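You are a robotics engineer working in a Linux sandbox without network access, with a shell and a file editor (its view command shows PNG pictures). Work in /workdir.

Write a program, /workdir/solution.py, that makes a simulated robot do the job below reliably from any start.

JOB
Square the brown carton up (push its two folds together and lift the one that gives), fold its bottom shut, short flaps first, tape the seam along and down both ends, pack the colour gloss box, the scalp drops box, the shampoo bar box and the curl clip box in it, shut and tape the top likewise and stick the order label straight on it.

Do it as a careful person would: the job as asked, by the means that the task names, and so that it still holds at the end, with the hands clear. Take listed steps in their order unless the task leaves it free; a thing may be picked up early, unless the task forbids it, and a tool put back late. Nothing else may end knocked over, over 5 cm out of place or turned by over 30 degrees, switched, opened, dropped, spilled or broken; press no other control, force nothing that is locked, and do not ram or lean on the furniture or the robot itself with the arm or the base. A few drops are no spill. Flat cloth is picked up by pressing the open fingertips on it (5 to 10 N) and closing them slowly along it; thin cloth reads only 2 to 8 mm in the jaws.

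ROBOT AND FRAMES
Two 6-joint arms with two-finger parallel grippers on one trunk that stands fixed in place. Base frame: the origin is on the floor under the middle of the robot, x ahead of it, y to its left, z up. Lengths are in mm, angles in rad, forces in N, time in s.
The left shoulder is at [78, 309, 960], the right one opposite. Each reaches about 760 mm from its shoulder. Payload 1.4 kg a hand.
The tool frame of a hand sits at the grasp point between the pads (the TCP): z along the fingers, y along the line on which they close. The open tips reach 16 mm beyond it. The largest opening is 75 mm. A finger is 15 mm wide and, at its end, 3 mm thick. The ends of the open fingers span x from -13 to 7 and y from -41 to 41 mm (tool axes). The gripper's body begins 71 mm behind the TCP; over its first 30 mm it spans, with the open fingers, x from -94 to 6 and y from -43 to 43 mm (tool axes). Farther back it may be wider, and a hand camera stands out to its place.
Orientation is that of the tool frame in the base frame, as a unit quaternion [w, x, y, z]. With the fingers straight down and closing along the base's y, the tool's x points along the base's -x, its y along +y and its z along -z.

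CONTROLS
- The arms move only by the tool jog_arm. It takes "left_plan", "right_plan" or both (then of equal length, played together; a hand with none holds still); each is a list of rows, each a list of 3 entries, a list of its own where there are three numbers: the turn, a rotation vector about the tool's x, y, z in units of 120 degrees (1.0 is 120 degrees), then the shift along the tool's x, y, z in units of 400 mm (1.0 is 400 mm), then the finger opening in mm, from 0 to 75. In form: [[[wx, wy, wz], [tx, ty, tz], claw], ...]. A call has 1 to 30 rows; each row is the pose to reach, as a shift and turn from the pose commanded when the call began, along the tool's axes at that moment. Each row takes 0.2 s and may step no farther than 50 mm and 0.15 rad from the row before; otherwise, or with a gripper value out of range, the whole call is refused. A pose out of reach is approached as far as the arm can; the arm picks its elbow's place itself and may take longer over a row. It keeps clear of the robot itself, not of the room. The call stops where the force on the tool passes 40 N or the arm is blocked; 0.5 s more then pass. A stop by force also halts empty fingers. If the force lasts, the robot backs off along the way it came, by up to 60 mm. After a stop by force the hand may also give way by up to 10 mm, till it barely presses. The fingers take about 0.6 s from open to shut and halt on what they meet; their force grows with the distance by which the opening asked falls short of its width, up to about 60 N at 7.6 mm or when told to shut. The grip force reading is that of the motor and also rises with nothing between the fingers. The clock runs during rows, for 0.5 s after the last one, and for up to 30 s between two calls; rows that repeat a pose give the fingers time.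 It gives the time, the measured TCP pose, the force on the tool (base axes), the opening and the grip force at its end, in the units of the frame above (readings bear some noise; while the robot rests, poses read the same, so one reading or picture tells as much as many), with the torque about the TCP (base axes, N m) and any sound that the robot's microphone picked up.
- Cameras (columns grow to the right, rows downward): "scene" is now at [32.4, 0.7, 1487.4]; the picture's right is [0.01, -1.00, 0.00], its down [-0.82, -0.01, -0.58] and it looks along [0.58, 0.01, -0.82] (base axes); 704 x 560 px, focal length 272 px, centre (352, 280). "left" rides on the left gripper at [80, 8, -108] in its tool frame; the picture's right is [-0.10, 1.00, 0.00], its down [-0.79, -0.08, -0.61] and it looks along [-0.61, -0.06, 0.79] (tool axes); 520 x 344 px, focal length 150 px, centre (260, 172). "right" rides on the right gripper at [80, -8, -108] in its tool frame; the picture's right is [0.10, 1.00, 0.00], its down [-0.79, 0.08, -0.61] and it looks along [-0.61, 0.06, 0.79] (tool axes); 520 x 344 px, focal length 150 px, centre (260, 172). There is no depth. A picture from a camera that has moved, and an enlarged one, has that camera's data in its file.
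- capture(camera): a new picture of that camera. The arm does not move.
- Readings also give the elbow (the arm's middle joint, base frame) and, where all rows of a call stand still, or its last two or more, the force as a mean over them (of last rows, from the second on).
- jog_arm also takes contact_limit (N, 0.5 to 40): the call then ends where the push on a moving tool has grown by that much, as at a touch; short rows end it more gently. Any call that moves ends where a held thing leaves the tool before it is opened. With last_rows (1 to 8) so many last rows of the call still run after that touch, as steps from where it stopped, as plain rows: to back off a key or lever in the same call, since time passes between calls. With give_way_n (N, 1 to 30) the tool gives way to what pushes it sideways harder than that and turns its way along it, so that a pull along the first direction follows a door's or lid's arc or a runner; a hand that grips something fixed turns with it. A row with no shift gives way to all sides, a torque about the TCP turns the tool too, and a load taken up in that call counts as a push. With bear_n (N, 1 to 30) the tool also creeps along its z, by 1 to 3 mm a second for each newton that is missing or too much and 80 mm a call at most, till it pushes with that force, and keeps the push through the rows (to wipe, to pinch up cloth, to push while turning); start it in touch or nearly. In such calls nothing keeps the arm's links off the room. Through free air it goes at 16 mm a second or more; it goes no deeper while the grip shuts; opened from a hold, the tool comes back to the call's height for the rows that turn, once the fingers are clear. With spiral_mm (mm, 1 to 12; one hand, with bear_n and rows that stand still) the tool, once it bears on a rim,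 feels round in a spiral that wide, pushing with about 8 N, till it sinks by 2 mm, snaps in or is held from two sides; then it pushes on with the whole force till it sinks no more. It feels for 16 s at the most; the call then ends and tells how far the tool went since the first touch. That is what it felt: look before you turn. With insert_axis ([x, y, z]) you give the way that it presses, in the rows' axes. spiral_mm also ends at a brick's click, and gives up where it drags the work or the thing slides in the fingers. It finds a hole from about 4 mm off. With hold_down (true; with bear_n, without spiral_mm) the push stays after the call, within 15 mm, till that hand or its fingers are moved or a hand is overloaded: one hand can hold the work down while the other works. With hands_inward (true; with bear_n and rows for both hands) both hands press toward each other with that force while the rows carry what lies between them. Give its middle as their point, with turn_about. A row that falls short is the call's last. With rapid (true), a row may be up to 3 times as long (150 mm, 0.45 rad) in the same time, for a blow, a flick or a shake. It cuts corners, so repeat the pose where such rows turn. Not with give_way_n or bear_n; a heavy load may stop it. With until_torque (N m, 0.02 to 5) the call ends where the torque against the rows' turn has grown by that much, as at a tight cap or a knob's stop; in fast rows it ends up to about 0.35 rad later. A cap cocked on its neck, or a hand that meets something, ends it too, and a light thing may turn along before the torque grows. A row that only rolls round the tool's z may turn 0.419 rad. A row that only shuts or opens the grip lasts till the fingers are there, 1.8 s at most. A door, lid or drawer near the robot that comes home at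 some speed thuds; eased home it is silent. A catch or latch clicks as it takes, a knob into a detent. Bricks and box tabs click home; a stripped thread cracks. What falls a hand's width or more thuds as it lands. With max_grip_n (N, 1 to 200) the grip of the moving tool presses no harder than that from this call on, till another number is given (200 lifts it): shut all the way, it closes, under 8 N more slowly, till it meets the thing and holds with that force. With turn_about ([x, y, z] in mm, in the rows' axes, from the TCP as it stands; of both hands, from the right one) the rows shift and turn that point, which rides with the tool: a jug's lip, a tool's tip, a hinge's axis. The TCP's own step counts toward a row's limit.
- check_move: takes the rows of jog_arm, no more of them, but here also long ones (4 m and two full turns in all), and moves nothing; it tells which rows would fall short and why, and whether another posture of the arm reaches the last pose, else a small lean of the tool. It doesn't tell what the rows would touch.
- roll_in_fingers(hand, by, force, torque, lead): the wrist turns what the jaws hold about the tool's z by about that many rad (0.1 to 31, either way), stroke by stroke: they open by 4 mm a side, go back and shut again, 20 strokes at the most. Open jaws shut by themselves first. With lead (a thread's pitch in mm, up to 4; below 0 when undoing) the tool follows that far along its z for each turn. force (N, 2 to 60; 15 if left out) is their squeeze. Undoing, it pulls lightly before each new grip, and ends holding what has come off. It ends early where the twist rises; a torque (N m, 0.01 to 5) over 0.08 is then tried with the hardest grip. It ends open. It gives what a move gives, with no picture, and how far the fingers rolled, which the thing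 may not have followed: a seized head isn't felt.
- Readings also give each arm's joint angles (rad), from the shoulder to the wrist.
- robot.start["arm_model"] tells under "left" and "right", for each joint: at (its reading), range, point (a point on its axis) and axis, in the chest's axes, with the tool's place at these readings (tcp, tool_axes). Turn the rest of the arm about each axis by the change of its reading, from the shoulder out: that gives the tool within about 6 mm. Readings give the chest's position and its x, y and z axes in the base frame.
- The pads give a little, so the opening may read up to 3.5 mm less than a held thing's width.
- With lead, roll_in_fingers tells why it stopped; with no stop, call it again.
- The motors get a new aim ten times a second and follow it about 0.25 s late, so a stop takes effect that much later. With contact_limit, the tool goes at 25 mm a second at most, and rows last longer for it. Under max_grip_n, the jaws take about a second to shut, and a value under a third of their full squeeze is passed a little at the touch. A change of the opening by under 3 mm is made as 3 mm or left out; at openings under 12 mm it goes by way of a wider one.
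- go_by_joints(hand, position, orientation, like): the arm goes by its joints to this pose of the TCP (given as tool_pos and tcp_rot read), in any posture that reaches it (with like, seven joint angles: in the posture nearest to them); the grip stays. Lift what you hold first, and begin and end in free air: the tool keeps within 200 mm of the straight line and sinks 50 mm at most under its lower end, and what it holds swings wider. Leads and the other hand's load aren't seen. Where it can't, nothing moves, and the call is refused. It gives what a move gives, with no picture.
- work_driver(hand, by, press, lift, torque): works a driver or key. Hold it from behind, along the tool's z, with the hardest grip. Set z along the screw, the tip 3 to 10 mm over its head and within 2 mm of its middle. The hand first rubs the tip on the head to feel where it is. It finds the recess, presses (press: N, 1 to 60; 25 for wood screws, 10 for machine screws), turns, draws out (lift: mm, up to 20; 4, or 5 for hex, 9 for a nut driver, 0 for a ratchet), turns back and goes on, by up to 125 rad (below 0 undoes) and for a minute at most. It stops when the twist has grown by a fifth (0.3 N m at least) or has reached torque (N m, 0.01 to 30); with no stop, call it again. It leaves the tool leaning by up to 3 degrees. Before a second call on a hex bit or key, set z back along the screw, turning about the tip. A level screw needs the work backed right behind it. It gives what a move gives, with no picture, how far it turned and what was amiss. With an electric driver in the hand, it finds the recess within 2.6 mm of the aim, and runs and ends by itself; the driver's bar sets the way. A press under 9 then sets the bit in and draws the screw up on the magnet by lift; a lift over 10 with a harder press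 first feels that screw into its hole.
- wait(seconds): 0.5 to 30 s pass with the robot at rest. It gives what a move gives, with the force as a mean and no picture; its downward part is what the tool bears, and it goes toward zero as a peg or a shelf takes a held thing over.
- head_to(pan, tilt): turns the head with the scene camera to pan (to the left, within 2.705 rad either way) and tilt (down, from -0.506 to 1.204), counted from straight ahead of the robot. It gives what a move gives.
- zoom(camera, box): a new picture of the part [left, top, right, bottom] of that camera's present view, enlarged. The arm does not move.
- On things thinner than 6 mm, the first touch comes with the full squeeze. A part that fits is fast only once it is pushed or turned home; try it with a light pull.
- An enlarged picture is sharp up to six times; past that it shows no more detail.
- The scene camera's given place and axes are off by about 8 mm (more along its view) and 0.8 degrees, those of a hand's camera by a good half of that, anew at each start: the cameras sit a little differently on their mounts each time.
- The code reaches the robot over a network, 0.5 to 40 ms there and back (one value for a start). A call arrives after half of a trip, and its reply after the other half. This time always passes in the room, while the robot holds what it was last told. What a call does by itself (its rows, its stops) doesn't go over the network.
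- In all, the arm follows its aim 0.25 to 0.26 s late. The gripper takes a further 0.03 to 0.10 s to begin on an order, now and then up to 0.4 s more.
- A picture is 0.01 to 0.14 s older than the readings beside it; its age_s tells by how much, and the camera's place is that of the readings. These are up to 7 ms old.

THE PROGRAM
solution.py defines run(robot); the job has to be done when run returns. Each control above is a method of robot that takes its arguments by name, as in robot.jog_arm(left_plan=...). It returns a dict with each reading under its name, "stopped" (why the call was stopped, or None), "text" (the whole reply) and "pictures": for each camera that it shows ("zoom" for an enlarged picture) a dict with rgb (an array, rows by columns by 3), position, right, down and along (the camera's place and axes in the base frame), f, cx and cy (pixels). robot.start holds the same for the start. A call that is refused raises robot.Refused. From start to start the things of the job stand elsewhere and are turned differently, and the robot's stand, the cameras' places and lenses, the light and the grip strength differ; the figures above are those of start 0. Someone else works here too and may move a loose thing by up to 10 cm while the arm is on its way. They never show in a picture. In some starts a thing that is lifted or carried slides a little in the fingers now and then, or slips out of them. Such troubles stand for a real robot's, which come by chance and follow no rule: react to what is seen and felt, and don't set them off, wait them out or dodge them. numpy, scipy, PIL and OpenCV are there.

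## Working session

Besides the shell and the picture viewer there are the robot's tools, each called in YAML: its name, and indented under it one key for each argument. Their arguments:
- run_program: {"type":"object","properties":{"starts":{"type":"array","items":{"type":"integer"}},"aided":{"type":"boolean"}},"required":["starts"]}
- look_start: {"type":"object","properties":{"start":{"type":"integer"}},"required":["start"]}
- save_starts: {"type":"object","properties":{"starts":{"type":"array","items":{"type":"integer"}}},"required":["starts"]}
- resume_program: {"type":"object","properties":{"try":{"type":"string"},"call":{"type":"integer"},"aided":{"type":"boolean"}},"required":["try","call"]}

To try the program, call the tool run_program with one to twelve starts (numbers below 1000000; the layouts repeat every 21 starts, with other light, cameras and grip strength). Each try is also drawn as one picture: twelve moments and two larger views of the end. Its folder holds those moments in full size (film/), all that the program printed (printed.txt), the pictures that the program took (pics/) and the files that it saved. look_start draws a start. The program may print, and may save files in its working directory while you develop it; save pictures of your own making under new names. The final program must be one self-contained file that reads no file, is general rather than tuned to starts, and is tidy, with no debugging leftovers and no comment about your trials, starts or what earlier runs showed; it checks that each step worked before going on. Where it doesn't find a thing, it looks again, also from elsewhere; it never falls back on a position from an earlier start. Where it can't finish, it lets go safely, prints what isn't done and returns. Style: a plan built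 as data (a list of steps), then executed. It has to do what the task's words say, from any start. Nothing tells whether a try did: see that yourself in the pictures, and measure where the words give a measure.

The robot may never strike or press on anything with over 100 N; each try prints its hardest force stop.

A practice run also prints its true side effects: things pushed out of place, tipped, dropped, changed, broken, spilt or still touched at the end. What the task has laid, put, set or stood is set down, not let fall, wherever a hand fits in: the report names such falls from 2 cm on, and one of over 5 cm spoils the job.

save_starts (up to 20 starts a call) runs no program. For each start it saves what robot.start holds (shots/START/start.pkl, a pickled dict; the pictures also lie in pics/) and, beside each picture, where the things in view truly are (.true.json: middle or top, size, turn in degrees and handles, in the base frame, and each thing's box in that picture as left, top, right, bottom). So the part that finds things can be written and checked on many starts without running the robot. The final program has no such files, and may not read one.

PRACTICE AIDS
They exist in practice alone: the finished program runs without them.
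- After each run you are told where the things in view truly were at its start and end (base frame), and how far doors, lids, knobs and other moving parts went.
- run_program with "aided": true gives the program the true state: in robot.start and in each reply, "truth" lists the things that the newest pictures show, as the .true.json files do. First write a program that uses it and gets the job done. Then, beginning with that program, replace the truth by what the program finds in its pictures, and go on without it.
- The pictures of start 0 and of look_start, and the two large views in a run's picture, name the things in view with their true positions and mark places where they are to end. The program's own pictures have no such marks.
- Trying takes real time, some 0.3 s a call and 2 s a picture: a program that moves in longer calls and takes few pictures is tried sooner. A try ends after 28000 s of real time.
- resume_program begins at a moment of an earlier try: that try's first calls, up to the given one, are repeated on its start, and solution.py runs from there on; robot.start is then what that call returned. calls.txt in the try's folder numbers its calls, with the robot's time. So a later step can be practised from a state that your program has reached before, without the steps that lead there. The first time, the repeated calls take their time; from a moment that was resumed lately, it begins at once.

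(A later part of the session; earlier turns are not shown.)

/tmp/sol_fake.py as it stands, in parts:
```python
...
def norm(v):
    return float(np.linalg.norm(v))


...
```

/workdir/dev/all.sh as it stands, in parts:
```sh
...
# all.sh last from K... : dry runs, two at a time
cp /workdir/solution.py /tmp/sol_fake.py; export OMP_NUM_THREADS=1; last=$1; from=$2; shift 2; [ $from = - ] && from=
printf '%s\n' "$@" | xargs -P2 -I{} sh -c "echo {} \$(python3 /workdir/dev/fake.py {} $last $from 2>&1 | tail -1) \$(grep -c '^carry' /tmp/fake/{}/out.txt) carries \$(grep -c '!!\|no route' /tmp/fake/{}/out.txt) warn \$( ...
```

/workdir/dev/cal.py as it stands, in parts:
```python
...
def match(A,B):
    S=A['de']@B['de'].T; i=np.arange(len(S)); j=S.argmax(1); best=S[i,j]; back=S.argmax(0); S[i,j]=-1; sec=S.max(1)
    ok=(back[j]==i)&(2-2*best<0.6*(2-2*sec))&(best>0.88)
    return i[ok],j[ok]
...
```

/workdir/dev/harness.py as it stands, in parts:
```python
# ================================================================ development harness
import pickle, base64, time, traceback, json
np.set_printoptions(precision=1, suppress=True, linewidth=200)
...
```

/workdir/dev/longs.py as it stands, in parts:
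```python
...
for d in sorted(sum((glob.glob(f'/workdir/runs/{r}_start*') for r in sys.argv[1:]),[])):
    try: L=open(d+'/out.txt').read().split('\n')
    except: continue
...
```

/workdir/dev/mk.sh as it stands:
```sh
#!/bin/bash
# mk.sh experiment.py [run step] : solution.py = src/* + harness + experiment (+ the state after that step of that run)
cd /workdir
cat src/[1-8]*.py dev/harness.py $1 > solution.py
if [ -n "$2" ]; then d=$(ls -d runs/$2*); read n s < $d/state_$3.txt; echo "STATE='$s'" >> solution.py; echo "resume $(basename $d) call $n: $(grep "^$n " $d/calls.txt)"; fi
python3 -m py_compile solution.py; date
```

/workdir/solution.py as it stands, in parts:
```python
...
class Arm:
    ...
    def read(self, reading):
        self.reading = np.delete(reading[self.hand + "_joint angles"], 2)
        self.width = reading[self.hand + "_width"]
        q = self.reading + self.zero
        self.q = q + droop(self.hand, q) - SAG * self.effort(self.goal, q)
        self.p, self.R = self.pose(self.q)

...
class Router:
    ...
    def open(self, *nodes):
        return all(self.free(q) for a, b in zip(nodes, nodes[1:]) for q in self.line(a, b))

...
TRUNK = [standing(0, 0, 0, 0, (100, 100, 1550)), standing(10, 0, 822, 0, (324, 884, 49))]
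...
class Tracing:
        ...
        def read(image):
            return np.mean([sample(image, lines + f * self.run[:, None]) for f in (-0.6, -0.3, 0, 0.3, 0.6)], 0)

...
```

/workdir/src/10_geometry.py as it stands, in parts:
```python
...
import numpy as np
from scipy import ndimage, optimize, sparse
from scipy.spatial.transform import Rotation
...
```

```bash
cd /workdir; grep -n "log(\|see(\|seat_truth\|truth_of\|peek(" src/*.py | cut -c1-150; cat src/40_eyes.py src/62_survey.py
```

```text
src/40_eyes.py:30:        logs = np.log(cv2.GaussianBlur(self.rgb.astype(np.float32), (0, 0), 0.7) + 25)
src/40_eyes.py:201:    log('met', met)
src/45_fit.py:21:    shade = h + 12 * np.log(v + 0.02)
src/45_fit.py:209:        log('   confirm', place, round(score, 2))
src/60_job.py:83:        log("aim", round(ease, 2), [(h[0], round(e, 2), R[:, 2].round(2).tolist(), R[:, 0].round(2).tolist()) for h, (e, R, _) in zip
src/62_survey.py:45:    log('rises', np.array(rises))
src/64_carry.py:126:    log('   reseat', v[:3], np.degrees(v[3:]), round(score, 2)); seat_truth(job, seat(v))
src/64_carry.py:167:    log('carry', name, hand, hold.p, hold.R[:, 2].round(2).tolist(), place_of(job.things[name]), '->', place_of(goal))
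src/64_carry.py:210:    log('draw near', name, box.centre, shift)
src/64_carry.py:258:    log('spots', job.work_spot, job.packing_spot, 'lane', job.lane)
src/70_carton.py:47:        log('lay', place_of(start), '->', place_of(goal), round(ease, 2))
src/70_carton.py:76:    log('  opens', [(round(carton.angle), round(score, 2)) for carton, score in fits]); see(job, snap=False)
src/70_carton.py:119:            log('MISS', round(rest, 1), height)
src/70_carton.py:178:    log('hold', hand, hold, place_of(course[-1]), round(found[1], 2))
src/72_flaps.py:126:            log(f'  trace {k} f={effort:.1f} lag={lag:.0f}', *[f"{h[0]} a={stage[h].angle:.0f} e={(body.arms[h].p - ways[h].p).rou
src/72_flaps.py:145:    log('fold', {h: (course[-1].key, course[-1].aside) for h, course in touches.items()})
src/74_tape.py:72:    log('   tape', (blueness(-60, -50, 50, 60) - blueness(-12, -8, 8, 12)).round(2).tolist())
src/78_label.py:71:    log('LABEL', hand, np.sign(hold.p[1]), 'slant', round(azimuth(hold.R[:,2])), 'cam', round(azimuth(hold.R[:,0])), 'pitch', pitch
src/78_label.py:94:    log('   label', near.centre, round(near.yaw, 1), found, truth_of(job, LABEL), truth_of(job, 'brown carton'))
src/78_label.py:124:    log('   lay pitch', pitch)
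src/80_plan.py:63:            log('MISHAP', step.what, mishap, '#', job.body.robot.n)
# ---------------------------------------------------------------- the cameras

@dataclass
class Picture:
    """A picture with its camera's place, its axes (right, down, along) as columns, and the pixels that the arms may hide."""
    camera: str
    rgb: np.ndarray
    p: np.ndarray
    R: np.ndarray
    f: float
    c: np.ndarray
    hidden: np.ndarray = None

    @classmethod
    def given(cls, camera, shot):
        return cls(camera, np.asarray(shot["rgb"], np.uint8), vec(*shot["position"]),
                   frame(shot["along"], x=vec(*shot["right"])), shot["f"], vec(shot["cx"], shot["cy"]) - 0.5)

    @property
    def size(self):
        return np.array(self.rgb.shape[1::-1])

    @cached_property
    def hsv(self):
        return cv2.cvtColor(cv2.GaussianBlur(self.rgb / np.float32(255), (0, 0), 1), cv2.COLOR_RGB2HSV).transpose(2, 0, 1)

    @cached_property
    def tones(self):
        """Brightness and, magnified, two colour differences, all as ratios."""
        logs = np.log(cv2.GaussianBlur(self.rgb.astype(np.float32), (0, 0), 0.7) + 25)
        return logs @ np.float32([(0.33, 2, 0.5), (0.33, -2, 0.5), (0.33, 0, -1)])

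    def depth(self, points):
        return (points - self.p) @ self.R[:, 2]

    def pixels(self, points):
        d = (points - self.p) @ self.R
        return self.c + self.f * d[..., :2] / np.maximum(d[..., 2:], 1)

    def beyond(self, pixels):
        """Points far out on the rays through these pixels."""
        return self.p + 3000 * ((pixels - self.c) / self.f @ self.R[:, :2].T + self.R[:, 2])

    def covered(self, spheres):
        """The pixels in which any of the spheres shows."""
        mask = np.zeros(self.rgb.shape[:2], np.uint8)
        ring = np.array([heading(a) for a in range(0, 360, 30)])
        for *centre, radius in spheres:
            if self.depth(vec(*centre)) > radius + 2:
                rim = centre + radius * ring @ frame(centre - self.p, y=self.R[:, 1]).T
                cv2.fillConvexPoly(mask, np.clip(self.pixels(rim), -9999, 9999).astype(np.int32), 1)
        return mask > 0


class Eyes:
    """Takes pictures and tells where they were truly taken from."""

    def __init__(self, body):
        self.body = body
        self.whole = {camera: Picture.given(camera, shot) for camera, shot in body.robot.start["pictures"].items()}
        self.mounts = {"scene": (ZERO, np.eye(3))}
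        for hand, arm in body.arms.items():
            p, R = chain(hand, arm.reading)[:2]
            self.mounts[hand] = (self.whole[hand].p - p) @ R, R.T @ self.whole[hand].R

    def placed(self, picture):
        bearer = self.body.arms.get(picture.camera, self.whole["scene"])
        offset, axes = self.mounts[picture.camera]
        return replace(picture, p=bearer.p + bearer.R @ offset, R=bearer.R @ axes)

    def correct(self, mounts, joints):
        self.mounts = mounts
        for hand, arm in self.body.arms.items():
            arm.zero, arm.shift = joints[hand]
            arm.read(self.body.last)
            arm.goal = replace(arm.goal, p=arm.p, R=arm.R)

    def turn_head(self, pan, tilt):
        self.body.take(self.body.robot.head_to(pan=pan, tilt=tilt))
        self.whole["scene"] = Picture.given("scene", self.body.robot.capture(camera="scene")["pictures"]["scene"])

    def look(self, camera, target=None, span=None):
        """A new picture: the whole view, or one so many mm wide round the target."""
        if camera in SIDE:
            self.body.wait(0.5)
        if target is None:
            shot = self.body.robot.capture(camera=camera)["pictures"][camera]
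        else:
            whole = self.placed(self.whole[camera])
            half = whole.size / 2 * np.clip(span * whole.f / max(whole.depth(target), 1) / whole.size[0], 1 / 6, 1)
            middle = np.clip(whole.pixels(target), half, whole.size - half)
            box = np.r_[middle - half, middle + half].round().astype(int).tolist()
            shot = self.body.robot.zoom(camera=camera, box=box)["pictures"]["zoom"]
        picture = self.placed(Picture.given(camera, shot))
        return replace(picture, hidden=picture.covered(self.body.spheres()))


def sample(image, pixels):
    return cv2.remap(image, pixels.astype(np.float32), None, cv2.INTER_LINEAR, borderMode=cv2.BORDER_REPLICATE)


def landmarks(picture):
    """Marks that can be told again from elsewhere: their rays in the camera's axes, and what they look like.

    They are sought in a stereographic copy, where a wide lens does not stretch them.
    """
    scale = 2 * picture.f * (1.0 if picture.camera == "scene" else 2.2)
    rim = (np.array(list(product((0, 0.5, 1), repeat=2))) * picture.size - picture.c) / picture.f
    rim = scale * rim / (1 + np.sqrt(1 + (rim**2).sum(1, keepdims=True)))

    def rays(xy):
        s = (xy + rim.min(0)) / scale
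        n = (s**2).sum(-1, keepdims=True)
        return np.concatenate([2 * s, 1 - n], -1) / (1 + n)

    grid = rays(np.stack(np.meshgrid(*map(np.arange, np.ptp(rim, axis=0))), -1))
    source = (grid[..., :2] / grid[..., 2:] * picture.f + picture.c).astype(np.float32)
    grey = cv2.remap(cv2.cvtColor(picture.rgb, cv2.COLOR_RGB2GRAY), source, None, cv2.INTER_CUBIC)
    mask = cv2.erode(cv2.remap(255 * (~picture.hidden).astype(np.uint8), source, None, cv2.INTER_NEAREST), np.ones((9, 9), np.uint8))
    marks, looks = cv2.SIFT_create(2500, contrastThreshold=0.02, enable_precise_upscale=True).detectAndCompute(grey, mask)
    if looks is None:
        return np.empty((0, 3)), np.empty((0, 128), np.float32)
    return rays(np.array([mark.pt for mark in marks])), np.sqrt(looks / looks.sum(1, keepdims=True))


def skew(p, ray, other_p, other_ray):
    """By what angle two rays miss each other."""
    base = (other_p - p) / np.linalg.norm(other_p - p, axis=-1, keepdims=True)
    normal, other_normal = np.cross(base, ray), np.cross(base, other_ray)
    return (normal * other_ray).sum(-1) / np.sqrt((normal**2 + other_normal**2).sum(-1) + 1e-4)


def pair_up(pictures, marks):
    """The marks seen in two pictures from different places: the two pictures' numbers and the two rays."""
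    pairs = []
    for a, b in combinations(range(len(pictures)), 2):
        if norm(pictures[a].p - pictures[b].p) < 60 or min(len(marks[a][0]), len(marks[b][0])) < 8:
            continue
        unlike = 1 - marks[a][1] @ marks[b][1].T
        i, j = np.arange(len(unlike)), unlike.argmin(1)
        best, second = np.partition(unlike, 1, axis=1)[:, :2].T
        rays, other_rays = marks[a][0], marks[b][0][j]
        good = (unlike.argmin(0)[j] == i) & (best < 0.6 * second) & (best < 0.12)
        good &= np.abs(skew(pictures[a].p, rays @ pictures[a].R.T, pictures[b].p, other_rays @ pictures[b].R.T)) < 0.17
        if good.sum() >= 8:
            pairs.append((np.full(good.sum(), a), np.full(good.sum(), b), rays[good], other_rays[good]))
    if not pairs:
        raise Failed("the cameras show nothing in common")
    return [np.concatenate(part) for part in zip(*pairs)]


def adjust(poses, doubt, pairs):
    """The errors, each about as large as its doubt, for which the cameras' poses make the pairs of rays meet; and how many then do."""
    a, b, rays, other_rays = pairs
    x = np.zeros(len(doubt))
    columns = np.hstack([6 * a[:, None] + np.arange(6), 6 * b[:, None] + np.arange(6)]).ravel()
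    for slack in (0.08, 0.05, 0.03, 0.015, 0.008, 0.004, 0.003, 0.002, 0.002, 0.002):
        p, R = poses(x * doubt)
        nudged = [poses((x + 0.01 * step) * doubt) for step in np.eye(len(x))]
        motion = np.array([np.hstack([p2 - p, rotvec(R2 @ R.transpose(0, 2, 1))]).ravel() for p2, R2 in nudged]).T / 0.01
        u, v = np.einsum("nij,nj->ni", R[a], rays), np.einsum("nij,nj->ni", R[b], other_rays)
        miss = skew(p[a], u, p[b], v)
        by_shift = [(skew(p[a] + 1e-3 * axis, u, p[b], v) - miss) / 1e-3 for axis in np.eye(3)]
        by_turn = [(skew(p[a], u + 1e-6 * np.cross(axis, u), p[b], v) - miss) / 1e-6 for axis in np.eye(3)]
        by_other_turn = [(skew(p[a], u, p[b], v + 1e-6 * np.cross(axis, v)) - miss) / 1e-6 for axis in np.eye(3)]
        weight = 1 / (1 + (miss / slack)**2) / slack / 3
        slopes = np.column_stack(by_shift + by_turn + [-s for s in by_shift] + by_other_turn) * weight[:, None]
        J = sparse.csr_matrix((slopes.ravel(), columns, np.arange(0, slopes.size + 1, 12)), shape=(len(miss), 6 * len(p)))
        x -= np.linalg.solve(motion.T @ (J.T @ J).toarray() @ motion + np.eye(len(x)), motion.T @ (J.T @ (miss * weight)) + x)
    met = np.abs(miss) < 0.004
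    return x * doubt, np.bincount(np.r_[a[met], b[met]], minlength=len(p))


def calibrate(eyes, shots):
    """Find the errors of the joints, of the arms' places and of the cameras' mounts from pictures of the same things.

    Each shot is a picture, the joint readings of the arm that took it, and its landmarks. It gives the pictures with their true places.
    """
    arms, pictures = eyes.body.arms, [picture for picture, _, _ in shots]
    mount_doubt, arm_doubt = vec(3, 3, 3, 0.007, 0.007, 0.007), vec(0.012, 0.012, 0.012, 0.05, 0.04, 0.04, 10, 10, 6)
    doubt = np.r_[2 * mount_doubt, mount_doubt, mount_doubt, arm_doubt, arm_doubt]

    def errors(x):
        parts = np.split(x, (6, 12, 18, 27))
        mounts = {camera: (eyes.mounts[camera][0] + e[:3], turned(e[3:]) @ eyes.mounts[camera][1]) for camera, e in zip(("scene", *SIDE), parts)}
        return mounts, {hand: (arms[hand].zero + e[:6], arms[hand].shift + e[6:]) for hand, e in zip(SIDE, parts[3:])}

    def poses(x):
        mounts, joints = errors(x)
        out = []
        for picture, reading, _ in shots:
            p, R = eyes.whole["scene"].p, eyes.whole["scene"].R
            if picture.camera in SIDE:
                zero, shift = joints[picture.camera]
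                p, R = chain(picture.camera, reading + zero + droop(picture.camera, reading))[:2]
                p = p + shift
            out.append((p + R @ mounts[picture.camera][0], R @ mounts[picture.camera][1]))
        return [np.array(part) for part in zip(*out)]

    x, met = adjust(poses, doubt, pair_up(pictures, [marks for _, _, marks in shots]))
    log('met', met)
    if min(sum(count > 40 for count, picture in zip(met, pictures) if picture.camera == hand) for hand in SIDE) < 7:
        raise Failed("the cameras do not agree")
    placed = [replace(picture, p=p, R=R) for picture, p, R in zip(pictures, *poses(x))]
    eyes.correct(*errors(x))
    return placed


# ---------------------------------------------------------------- the first look round

# Joint angles that show the table from many sides and tell each joint's error from the others', well above what lies there.
POSTURES = {
    "left": [(-0.17, 1.2, 0.63, 1.24, 0.41, 0.94), (0.65, 0.6, 0.86, 1.3, 1.88, 1.24), (1.05, 0.82, 0.94, 1.23, 2.56, 1.65),
             (0.08, 0.31, 2.66, -1.27, 0.78, 1.67), (0.52, -0.03, 2.76, -1.2, 1.46, 1.48), (-0.1, 0.48, 2.34, -1.15, 0.32, -1.11),
             (0.19, 0.12, 2.8, -1.2, 0.72, -1.73), (1.13, 0.95, 1.13, 1.23, 2.78, -0.91), (1.05, 0.77, 1.2, 1.23, 2.18, -0.58),
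             (0.29, 0.54, 1.44, 1.2, 1.06, -1.67)],
    "right": [(-0.62, 0.75, 1.43, 1.29, 0.66, 0.88), (-0.55, 0.41, 2.07, 1.02, 0.35, 1.37), (0.73, 0.9, 0.85, 1.14, 2.18, 0.29),
              (0.76, 0.84, 0.61, 0.91, 2.85, 1.85), (-0.04, 0.09, 2.51, -1.25, 0.61, 1.37), (0.81, -0.22, 2.81, -1.15, 2.08, 0.88),
              (0.24, -0.02, 2.81, -1.29, 2.4, -0.73), (1.11, 0.28, 2.61, -0.99, 2.8, -1.69), (0.72, 0.55, 1.76, 1.19, 2.91, -1.71),
              (0.11, 0.36, 1.23, 1.32, 1.51, -1.21)]}
IN_FRONT = ((250, 850), (-500, 450))
UNSEEN = TRUNK + [standing(800, 0, 0, 0, (1150, 2000, 835)), standing(800, -250, 0, 0, (440, 700, 1030))]


def look_round(job):
    """Take pictures from the head and from both hands, and learn the robot's own errors from them."""
    body, eyes = job.body, job.eyes

    def shot(picture):
        arm = body.arms.get(picture.camera)
        return picture, arm and arm.reading, landmarks(picture)

    body.travel(UNSEEN, **PARKED)
    eyes.turn_head(-0.15, 0.95)
    shots = [shot(eyes.look("scene", vec(*spot), 620)) for spot in ((720, -230, 860), (560, 100, 770), (500, -420, 760))]
    for hand, postures in POSTURES.items():
        for q in postures:
            body.travel(UNSEEN, **{hand: Way(*body.arms[hand].pose(q))})
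            shots.append(shot(eyes.look(hand)))
        body.travel(UNSEEN, **{hand: PARKED[hand]})
    return calibrate(eyes, shots)


def set_level(job, pictures):
    """The pictures do not tell how high the robot stands, but the height at which the things on the table then show does."""
    rises = []
    for kind in (FLAT_KIND, *(KINDS[name] for name in BOXES)):
        for place in kind.guesses(IN_FRONT, pictures[0])[:1]:
            place, score = fit(kind.parts, np.r_[place, 0], (8, 8, 5, 8), pictures, [], kind.tint, (30, 10, 4))
            rises += [place[3]] * (score > kind.sure)
    if len(rises) < 2:
        raise Failed("the things of the job are not to be seen")
    log('rises', np.array(rises))
    drop = np.median(rises) * EZ
    job.eyes.correct({**job.eyes.mounts, "scene": (job.eyes.mounts["scene"][0] - drop @ job.eyes.whole["scene"].R, job.eyes.mounts["scene"][1])},
                     {hand: (arm.zero, arm.shift - drop) for hand, arm in job.body.arms.items()})
    return [replace(picture, p=picture.p - drop) for picture in pictures]


def survey(job):
    pictures = look_round(job)
    pictures = set_level(job, [job.eyes.look("scene")] + pictures)

    def seek(name, kind, area):
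        place = kind.seek(area, pictures, [])
        if place is None:
            raise Failed(f"the {name} is not to be seen")
        return place

    def note(name, area):
        job.things[name] = KINDS[name].at(*seek(name, KINDS[name], area))

    note("table", ((500, 850), (-420, 50)))
    (near, far), (right, left) = job.top()
    note("leaflet", ((near + 300, far - 70), (right + 200, left - 200)))
    for name in (LABEL, GUN, *BOXES):
        note(name, job.top())
    job.carton = job.carton.placed(*seek("carton", FLAT_KIND, job.top(40)))
    job.things["label feeder"] = KINDS["label feeder"].at(*job.things[LABEL].at(26, 0, 0)[:2], job.things[LABEL].yaw)
```

```bash
cd /workdir; cat src/45_fit.py; cat dev/x21.py; python3 -c "import pyflakes" ; python3 --version
```

```text
# ---------------------------------------------------------------- finding things in pictures

def ramp(value, low, high):
    return np.clip((value - low) / (high - low), 0, 1).astype(np.float32)


def hued(hue, spread, vivid):
    """Tells for each pixel, from 0 to 1, how well it has this hue and at least this saturation."""
    def tint(picture):
        h, s, v = picture.hsv
        return ramp(np.abs(wrap(h - hue)), spread + 4, spread - 4) * ramp(s, 0.6 * vivid, vivid) * ramp(v, 0.1, 0.2)
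    return tint


def cardboard(picture):
    """Board is yellower and lighter than the other browns in view."""
    h, s, v = picture.hsv
    brown = hued(31, 19, 0.25)(picture) * ramp(s, 0.75, 0.65)
    shade = h + 12 * np.log(v + 0.02)
    middle = np.percentile(shade[brown > 0.5], (20, 97)).mean() if (brown > 0.5).any() else 0
    return brown * ramp(shade, middle - 5, middle + 5)


def white(picture):
    h, s, v = picture.hsv
    return ramp(s, 0.25, 0.15) * ramp(v, 0.45, 0.6)


def round_about(place, reach):
    return np.column_stack([place[:2] - reach, place[:2] + reach])


def spots(picture, tint, parts, area, yaws):
    """Places on the table (x, y, yaw), the best first, where these parts, given about the origin,
    would cover what has this tint and leave bare what is round them."""
    height = np.mean([part.centre[2] for part in parts])
    eye = picture.p - vec(*np.mean(area, 1), 0)
    radius = max(np.linalg.norm(part.corners() - height * EZ, axis=1).max() for part in parts) * 1.4
    cell = max(3.0, radius / 60)
    half = int(radius / cell) + 6
    grid = np.stack(np.meshgrid(*(np.arange(low - half * cell, high + half * cell, cell) for low, high in area), [height], indexing="ij"), -1)[:, :, 0]
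    pixels = picture.pixels(grid)
    plan = sample(tint(picture) * ~picture.hidden, pixels) * ((pixels >= 0) & (pixels < picture.size)).all(-1) * (picture.depth(grid) > 1)
    rays = 3 * np.stack(np.meshgrid(*[cell * np.arange(-half, half + 1)] * 2, [height], indexing="ij"), -1).reshape(-1, 3) - 2 * eye
    matches = []
    for yaw in yaws:
        inside = np.any([part.hides(eye @ rot(EZ, yaw), rays @ rot(EZ, yaw)) for part in parts], 0).reshape(2 * half + 1, -1)
        ring = ndimage.binary_dilation(inside, iterations=5) & ~inside
        matches.append(cv2.filter2D(plan, -1, inside / inside.sum() - ring / ring.sum())[half:-half, half:-half])
    match, turn, grid = np.max(matches, 0), np.argmax(matches, 0), grid[half:-half, half:-half, :2]
    enough, places = max(0.6 * match.max(), 0.12), []
    while match.max() >= enough and len(places) < 6:
        best = np.unravel_index(match.argmax(), match.shape)
        places.append(vec(*grid[best], yaws[turn[best]]))
        match[np.linalg.norm(grid - grid[best], axis=-1) < 80] = 0
    return places


def edge_marks(picture, solids, others, spacing):
    """Pieces of the solids' edges that are open to the camera: each one's solid, its middle in that solid's axes and in space, and its run."""
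    marks = []
    for k, solid in enumerate(solids):
        for a, b in solid.edges(picture.p):
            count = int(norm(b - a) / spacing + 0.7)
            middles = [a + (i + 0.5) / count * (b - a) for i in range(count)]
            marks += [(k, *middle, *solid.at(*middle), *(solid.axes @ (b - a) / count)) for middle in middles]
    marks = np.array(marks).reshape(-1, 10)
    marks = marks[(picture.depth(marks[:, 4:7]) > 40) & ~np.any([solid.hides(picture.p, marks[:, 4:7]) for solid in solids + others], 0)]
    return marks[:, 0].astype(int), *np.split(marks[:, 1:], 3, axis=1)


def edge_like(contrast):
    return contrast**2 / (contrast**2 + 0.08**2)


def edge_maps(picture):
    """For twelve directions, by how much more each pixel looks like an edge that runs so than like one across it."""
    (by_row, by_column), blur = np.gradient(picture.tones, axis=(0, 1)), max(picture.f / 140, 2)
    maps = np.array([edge_like(2 * np.linalg.norm(by_row * cos(a) - by_column * sin(a), axis=2)) for a in range(0, 180, 15)], np.float32)
    maps = np.array([cv2.GaussianBlur(cv2.dilate(plane, np.ones((int(blur) | 1,) * 2)), (0, 0), blur / 2) for plane in maps - np.roll(maps, 6, axis=0)])
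    return np.pad(((maps - 0.12) * ~picture.hidden)[:, 1:-1, 1:-1], ((0, 0), (1, 1), (1, 1)))


def sweep(picture, maps, solids, others, middle, reach, twists):
    """The shift (x, y) of up to reach and the twist about middle with which the solids' edges best lie on the picture's."""
    _, _, points, runs = edge_marks(picture, solids, others, 16)
    shifts, found = np.array(grid((-reach, reach + 1, 6), (-reach, reach + 1, 6), (0, 1))), []
    stride = 1 + len(points) * len(shifts) // 2_000_000
    for twist in twists:
        at, run = middle + (points[::stride] - middle) @ rot(EZ, twist).T, runs[::stride] @ rot(EZ, twist).T
        ways = np.arctan2(*(picture.pixels(at + run) - picture.pixels(at)).T[::-1]) * 12 / np.pi
        *across, depth = np.float32((at - picture.p) @ picture.R).T[:, :, None] + np.float32(shifts @ picture.R).T[:, None]
        column, row = (np.clip(c + 0.5 + picture.f * v / np.maximum(depth, 1), 0, size - 1).astype(int)
                       for v, c, size in zip(across, picture.c.tolist(), picture.size.tolist()))
        scores = maps[ways.round().astype(int)[:, None] % 12, row, column].sum(0)
        found.append((scores.max(), vec(*shifts[scores.argmax(), :2], twist)))
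    return max(found, key=lambda pair: pair[0])[1]


class Tracing:
    """The edges of some solids that a picture should show, and how much like an edge it looks across each, within so many mm."""

    def __init__(self, picture, solids, others, tint, reach):
        self.picture = picture
        scale = picture.f / max(picture.depth(np.mean([solid.centre for solid in solids], 0)), 80)
        owner, local, points, runs = edge_marks(picture, solids, others, max(4.0, 6 / scale))
        at, run = picture.pixels(points), picture.pixels(points + runs / 2) - picture.pixels(points - runs / 2)
        length = np.linalg.norm(run, axis=1)
        column, row = np.clip(at, 0, picture.size - 1).astype(int).T
        shown = (length > 1.5) & ((at > 3) & (at < picture.size - 4)).all(1) & ~picture.hidden[row, column]
        self.owner, self.local, self.at, self.run = owner[shown], local[shown], at[shown], run[shown]
        self.normal = (run[shown] / length[shown, None]) @ [(0, 1), (-1, 0)]
        self.span = int(reach * scale) + 3
        self.profiles = self.across(solids, tint, max(0.6, scale * reach / 12)) if shown.any() else np.zeros((0, 2 * self.span + 1))

    def points(self, solids):
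        centres, axes = (np.array([getattr(solid, k) for solid in solids])[self.owner] for k in ("centre", "axes"))
        return centres + np.einsum("nij,nj->ni", axes, self.local)

    def across(self, solids, tint, blur):
        picture = self.picture
        lines = self.at[:, None] + np.arange(-self.span - 1, self.span + 2)[:, None] * self.normal[:, None]

        def read(image):
            return np.mean([sample(image, lines + f * self.run[:, None]) for f in (-0.6, -0.3, 0, 0.3, 0.6)], 0)

        tones = read(picture.tones)
        contrast = np.linalg.norm(tones[:, 2:] - tones[:, :-2], axis=2)
        profiles = edge_like(contrast) * (0.6 + 0.4 * contrast / ndimage.maximum_filter1d(contrast + 1e-6, 7, axis=1))
        if tint is not None:
            beside = [picture.beyond(self.at + side * 2 * self.normal) for side in (1, -1)]
            inward = np.subtract(*(np.any([solid.hides(picture.p, rays) for solid in solids], 0).astype(float) for rays in beside))
            step = ndimage.gaussian_filter1d(read(tint(picture))[:, 1:-1], 1.5 * blur + 0.5, axis=1, order=1) * 2.5 * (1.5 * blur + 0.5)
            profiles = profiles + inward[:, None] * step
        return ndimage.gaussian_filter1d(profiles, blur, axis=1)

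    def offsets(self, solids):
        """How far, in pixels, the edges of these solids lie from the marked ones."""
        return ((self.picture.pixels(self.points(solids)) - self.at) * self.normal).sum(1)

    def scores(self, offsets):
        place = np.clip(offsets + self.span, 0, 2 * self.span - 1e-6)
        low, rows = place.astype(int), np.arange(len(self.owner))
        return self.profiles[rows, low] * (1 - place + low) + self.profiles[rows, low + 1] * (place - low)


def fit(shape, guess, doubt, pictures, others=(), tint=None, reaches=(30, 10, 4)):
    """The values, within some of their doubt of the guess, for which the edges of shape's solids lie on edges in the pictures.

    It also gives how well they then do, about 0.2 where there is nothing and over 0.5 where the thing is.
    """
    rng, x, doubt = np.random.default_rng(0), np.zeros(len(guess)), vec(*doubt)
    for reach in reaches:
        tracings = [Tracing(picture, shape(guess + x * doubt), list(others), tint, reach) for picture in pictures]
        nudged = [shape(guess + (x + 0.01 * step) * doubt) for step in np.eye(len(x))]
        slopes = [np.array([tracing.offsets(solids) / 0.01 for solids in nudged]) for tracing in tracings]
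        spread = np.minimum(1.5, 0.6 / (np.hstack([np.abs(slope) / tracing.span for slope, tracing in zip(slopes, tracings)]).max(1, initial=1e-6)))
        best = np.zeros(len(x))
        for size in np.geomspace(1, 0.04, 22):
            trials = best + size * spread * rng.normal(size=(160, len(x))) * (rng.random((160, len(x))) < rng.random((160, 1))**2 + 1 / len(x))
            trials[0] = best
            score = sum(tracing.scores(trials @ slope).sum(1) for slope, tracing in zip(slopes, tracings))
            best = trials[np.argmax(score - 0.5 * ((x + trials)**2).sum(1))]
        x = x + best
    scores = np.concatenate([tracing.scores(best @ slope) for slope, tracing in zip(slopes, tracings)])
    return guess + x * doubt, float(scores.sum() / (len(scores) + 10))


def block(centre, size, kind=Solid, axes=np.eye(3)):
    return kind(vec(*centre), axes, vec(*size))


@dataclass
class Kind:
    """What a thing looks like, and how well its edges must fit for it to count as seen.

    Its parts are given in its own axes: those that show, those that have its tint, and those that take room.
    """
    size: tuple
    tint: callable = None
    sure: float = 0.8
    foot: float = TABLE
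    yaws: range = range(-90, 90, 5)
    shown: list = None
    tinted: list = None
    bulk: list = None

    def __post_init__(self):
        self.shown = self.shown or [block(ZERO, self.size)]
        self.tinted, self.bulk = self.tinted or self.shown, self.bulk or self.shown

    def at(self, x, y, yaw, rise=0.0):
        return standing(x, y, self.foot + rise, yaw, self.size)

    def parts(self, place):
        return [self.at(*place).bears(part) for part in self.shown]

    def guesses(self, area, picture):
        """Places in the area where it may be; each is tried again by itself, as the camera sees it from there."""
        parts = [self.at(0, 0, 0).bears(part) for part in self.tinted]
        return [again for place in spots(picture, self.tint, parts, area, self.yaws)
                for again in spots(picture, self.tint, parts, round_about(place, 30), self.yaws)[:1]]

    def confirm(self, place, pictures, others):
        """Its place (x, y, yaw, and if given its rise) near this one, as the pictures show it; None if it is not there."""
        place, score = fit(self.parts, place, (6, 6, 3, 4)[:len(place)], pictures, others, self.tint, (14, 7, 3))
        log('   confirm', place, round(score, 2))
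        return place if score > self.sure else None

    def leads(self, area, pictures, others):
        """Batches of places where it may be, the likeliest first: by its tint, by its edges alone, and by its tint in the other pictures."""
        first, middle = pictures[0], vec(*np.mean(area, 1), 0)
        guesses = self.guesses(area, first)
        yield guesses
        yield [place + vec(0, 0, turn * self.yaws.step) for place in guesses[:2] for turn in (-12, -6, 6, 12, 18)]
        yield [middle + sweep(first, edge_maps(first), self.parts(middle), others, middle, int(np.ptp(area, axis=1).mean() / 2), self.yaws)]
        yield from (self.guesses(area, picture) for picture in pictures[1::2])

    def seek(self, area, pictures, others):
        """Its place in this area; None if it is not there."""
        reach = np.clip(max(self.size) / 6, 20, 60)
        for starts in self.leads(area, pictures, others):
            rough = [fit(self.parts, place, (reach / 2, reach / 2, 2 * self.yaws.step), pictures[:1] + pictures[1::3], others, self.tint, (reach, reach / 3, 6))
                     for place in starts]
            found = self.confirm(max(rough, key=lambda pair: pair[1])[0], pictures, others) if rough else None
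            if found is not None:
                return found
        return None


FLAT = Carton(ZERO, np.column_stack([EY, EZ, EX]), 2.0)
FLAT_KIND = Kind((LENGTH, WIDTH, 0), cardboard, 0.5, 0.0, range(45, 136, 5), FLAT.placed(0, 0, 0).solids())
GUN_RED = [block((-90, -17.5, -1), (128, 25, 22)), block(ROLL + 24 * EZ, (75, 75, 1), Drum)]
EASEL = block((-29, 0, 0), (2, 420, 297), axes=rot(EY, 27))
KINDS = {
    **{name: Kind(size, hued(*tint)) for (name, size), tint in zip(BOXES.items(), ((264, 18, 0.3), (145, 28, 0.14), (56, 11, 0.35), (322, 27, 0.17)))},
    GUN: Kind((307, 125, 58), hued(0, 12, 0.45), 0.68, yaws=range(-180, 180, 5), tinted=GUN_RED,
              shown=GUN_RED + [block(ROLL, (107, 107, 48), Drum), block(ROLLER, (24, 24, 54), Drum), block(ROLL + 26 * EZ, (28, 28, 5), Drum)],
              bulk=[block((-90, -17.5, -4), (128, 25, 40)), block(ROLL, (100, 100, 58)), block((110, -35, 0), (87, 55, 58))]),
    LABEL: Kind((114, 76, 0.8), white, 0.9, TABLE + 74.6),
    "label feeder": Kind((118, 120, 75)),
    "leaflet": Kind((193, 420, 265), white, 0.8, yaws=range(-30, 31, 3), shown=[EASEL], tinted=[block((-45, 0, -125), (110, 430, 2))],
                    bulk=[replace(EASEL, size=vec(8, 420, 297)), block((67, 0, 0), (60, 420, 265))]),
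    "table": Kind((700, 1200, 25), hued(27, 13, 0.38), 0.45, TABLE - 25, range(-2, 3))}


def kind_for(name, thing):
    """A box looks as its present size has it, whichever face it lies on."""
    return Kind(tuple(thing.size), KINDS[name].tint) if name in BOXES else KINDS[name]


STEPS=[('survey',survey),('room',make_room),('square',square_up),('stand',stand_up),('short',fold_short,BOTTOM),('long',fold_long,BOTTOM),
 ('tape1',tape,BOTTOM),('tape2',tape,BOTTOM),('upright',turn_upright)]+[(n.split()[0],pack,n) for n in BOXES]+[('tshort',fold_short,TOP),('tlong',fold_long,TOP),('tape3',tape,TOP),('tape4',tape,TOP),('lay',lay_label),('press',press_label),('gunback',return_gun)]
RETRY=True
Python 3.13.15Traceback (most recent call last):
  File "<string>", line 1, in <module>
    import pyflakes
ModuleNotFoundError: No module named 'pyflakes'
```

```bash
cd /workdir; cat > dev/clean.py <<'EOF'
"""solution.py = src/* without the development logging"""
import glob,re,ast,builtins,sys
parts=[open(f).read().strip('\n') for f in sorted(glob.glob('/workdir/src/[1-8]*.py'))]
t='\n\n\n'.join(parts)+'\n'
t=re.sub(r'^ *log\(.*\n','',t,flags=re.M); t=re.sub(r", tag='\w+'",'',t); t=re.sub(r'\n{4,}','\n\n\n',t)
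out=sys.argv[1] if len(sys.argv)>1 else '/workdir/solution.py'
open(out,'w').write(t)
tree=ast.parse(t)
stored={n.id for n in ast.walk(tree) if isinstance(n,ast.Name) and not isinstance(n.ctx,ast.Load)}|{n.name for n in ast.walk(tree) if isinstance(n,(ast.FunctionDef,ast.ClassDef,ast.ExceptHandler))}|{n.arg for n in ast.walk(tree) if isinstance(n,ast.arg)}|{(n.asname or n.name) for n in ast.walk(tree) if isinstance(n,ast.alias)}
loaded={n.id for n in ast.walk(tree) if isinstance(n,ast.Name) and isinstance(n.ctx,ast.Load)}|{n.attr for n in ast.walk(tree) if isinstance(n,ast.Attribute)}
print('undefined',{n.id for n in ast.walk(tree) if isinstance(n,ast.Name) and isinstance(n.ctx,ast.Load)}-stored-set(dir(builtins)))
print('unused',stored-loaded)
for f in ast.walk(tree):
    if isinstance(f,ast.FunctionDef):
        s={n.id for n in ast.walk(f) if isinstance(n,ast.Name) and isinstance(n.ctx,ast.Store)}|{a.arg for a in f.args.args}; l={n.id for n in ast.walk(f) if isinstance(n,ast.Name) and isinstance(n.ctx,ast.Load)}
        if s-l-{'_','self'}: print(f.name,s-l-{'_','self'})
print(len(t.split('\n')),'lines; longest',max(map(len,t.split('\n'))))
EOF
python3 dev/clean.py /tmp/clean.py; cat /tmp/all.txt
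```

```text
undefined set()
unused {None, '_', '__init__', 'optimize', '__post_init__'}
white {'h'}
edges {'eye'}
2749 lines; longest 166
```

```bash
cd /workdir; sed -i 's/^from scipy import ndimage, optimize, sparse/from scipy import ndimage, sparse/' src/10_geometry.py; sed -i 's/^import pickle, base64, time, traceback, json/import pickle, base64, time, traceback, json\nfrom scipy import optimize/' dev/harness.py; grep -H "MISHAP\|^solution.Failed\|Failed:" runs/0[789]*/out.txt | sed 's/ # [0-9]*//; s/runs\///; s/\/out.txt//' | awk '{k=$0; sub(/^[^:]*:/,"",k); sub(/^MISHAP [a-z0-9]* /,"",k); sub(/^[a-z_.]*Failed: /,"",k); split($0,a,":"); if (!((k,a[1]) in seen)) {seen[k,a[1]]=1; c[k]++; w[k]=w[k]" "a[1]}} END{for(k in c) print c[k], k, ":", substr(w[k],1,150)}' | sort -rn | cut -c1-230; ls runs | grep -c "^0[789]"
```

```text
12 a hand has run into something or lost its hold :  089_start22 089_start24 089_start25 089_start26 089_start27 089_start29 090_start34 090_start37 090_start38 096_start47 096_start48 096_start51
9 an arm was held up on its way :  077_start12 079_start12 086_start13 086_start2 089_start22 089_start23 089_start24 089_start30 089_start32
6 the long flaps do not fold :  079_start12 086_start13 086_start2 087_start6 089_start29 090_start36
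6 the carton is not as it should be :  086_start13 086_start6 086_start8 090_start38 096_start53 096_start55
4 the tape gun is caught :  076_start12 086_start13 096_start54 096_start56
4 the fold does not lift :  087_start2 089_start22 089_start24 089_start25
4 the arms are in each other's way :  089_start31 096_start45 096_start47 096_start52
4 no way to fold the flaps :  087_start1 087_start8 090_start40 090_start41
3 the short flaps do not stay down :  089_start24 090_start40 090_start41
3 no way to turn the carton :  089_start30 090_start35 090_start37
3 no free way for the arm :  086_start6 086_start8 090_start33
2 the tape does not lie along the seam :  087_start13 087_start2
2 the flap is not in the fingers :  089_start24 090_start41
2 the fingers do not get round the shampoo bar box :  087_start13 096_start55
2 no way to stand the carton up :  090_start40 090_start43
2 no way to set the curl clip box aside :  089_start21 089_start27
2 <run_path>.Failed: the long flaps do not fold :  070_start12 080_start12
1 the tape does not hold the flaps :  077_start12
1 the shampoo bar box is no longer where it was :  096_start56
1 the scalp drops box is not to be seen :  089_start28
1 the scalp drops box does not get down to its place :  087_start0
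1 the long flaps do not shut :  089_start29
1 the fingers do not get round the scalp drops box :  089_start30
1 the fingers do not get round the curl clip box :  087_start8
1 the colour gloss box is no longer where it was :  087_start6
1 the colour gloss box does not get down to its place :  086_start2
1 the carton is not to be seen :  089_start32
1 the carton has fallen back :  087_start1
1 the carton does not stay square :  089_start23
1 the carton does not get to its place :  089_start30
1 the boxes do not get out of the way :  090_start42
1 no way to turn the tape gun :  079_start12
1 no way to square the carton :  090_start33
1 no way to press the label down :  096_start53
1 no way to pack the scalp drops box :  089_start29
1 no way to pack the colour gloss box :  086_start2
1 <run_path>.Failed: the tape gun has slipped out :  075_start12
1 <run_path>.Failed: the tape gun does not get down to its place :  074_start12
1 <run_path>.Failed: no way to lay the label :  084_start12
1 <run_path>.Failed: an arm was held up on its way :  071_start12
83
```

```bash
cd /workdir; python3 - <<'EOF'
import re,glob,numpy as np
for f in sorted(glob.glob('/workdir/runs/0[89]*/out.txt')):
    out=[];last=''
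    for l in open(f):
        if l.startswith('=='): last=l.split()[1]
        m=re.match(r'\s+reseat \[([^\]]*)\] \[([^\]]*)\] (\S+)',l)
        if m:
            v=np.array(m[1].split(),float); r=np.array(m[2].split(),float)
            if np.linalg.norm(v)>6 or np.linalg.norm(r)>4 or float(m[3])<0.6: out.append(f'after {last}: {v} {r} {m[3]}')
    if out: print(f[14:-8],'; '.join(out)[:300])
EOF
cat /tmp/all.txt
```

```text
086_start2 after upright: [ 3.8 -1.7  6.5] [-0.5  5.8 -0.4] 0.55
087_start0 after survey: [-4.9 -0.5  0. ] [0.  1.2 0.1] 0.55
087_start13 after tlong: [-2.   2.4 -6.1] [-0.2 -1.7  1. ] 0.79
087_start6 after survey: [-0.5  0.3 -2.3] [-0.   4.6  0. ] 0.97
089_start23 after tape3: [6.6 0.5 1.9] [0.1 0.9 0.1] 0.73
090_start35 after survey: [7.9 2.1 9.8] [-0.   3.   0.2] 1.1
096_start48 after survey: [-5.6 -0.4  2.3] [ 0.  -0.4  0.1] 1.18; after press: [ 1.1  0.1 -1.1] [-0.   5.7 -0. ] 0.58
096_start51 after colour: [ 2.3 -0.1  0.1] [-0.1 -5.3  0. ] 1.24; after tape3: [ 3.3 -0.1  8. ] [ 0.4 -0.9 -0.5] 0.83
```

```bash
sleep 560; cat /tmp/all.txt; grep "^==" /tmp/fake/0/out.txt
```

```text
0 9 carries 0 warn == gunback done #841 t=1692.7 cpu=0.3
1 8 carries 1 warn == gunback done #807 t=1640.3 cpu=0.3
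3 8 carries 0 warn == gunback done #785 t=1593.7 cpu=0.3
2 8 carries 3 warn == gunback done #791 t=1620.1 cpu=0.3
4 8 carries 3 warn == gunback done #808 t=1665.4 cpu=0.2
5 10 carries 0 warn == gunback done #839 t=1692.3 cpu=0.2
6 9 carries 0 warn == gunback done #812 t=1651.4 cpu=0.2
7 8 carries 1 warn == gunback done #791 t=1602.7 cpu=0.3
== room done #66 t=123.4 cpu=16.2
== square done #96 t=193.7 cpu=7.7
== stand done #106 t=214.5 cpu=6.8
== short done #157 t=295.4 cpu=4.4
== long done #225 t=417.6 cpu=18.9
== tape1 done #300 t=575.3 cpu=4.0
== tape2 done #381 t=751.2 cpu=6.3
== upright done #418 t=814.7 cpu=11.2
== colour done #449 t=872.6 cpu=3.8
== scalp done #470 t=917.7 cpu=1.2
== shampoo done #491 t=959.2 cpu=1.5
== curl done #512 t=1002.9 cpu=1.5
== tshort done #556 t=1073.8 cpu=4.7
== tlong done #631 t=1204.9 cpu=33.1
== tape3 done #689 t=1329.5 cpu=3.5
== tape4 done #770 t=1504.4 cpu=6.5
== lay done #801 t=1571.1 cpu=25.3
== press done #825 t=1665.9 cpu=1.4
== gunback done #841 t=1692.7 cpu=0.3
```

```bash
cd /workdir; dev/mk.sh dev/x21.py; cp solution.py /tmp/sol_100.py
```

```text
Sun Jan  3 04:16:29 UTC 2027
```

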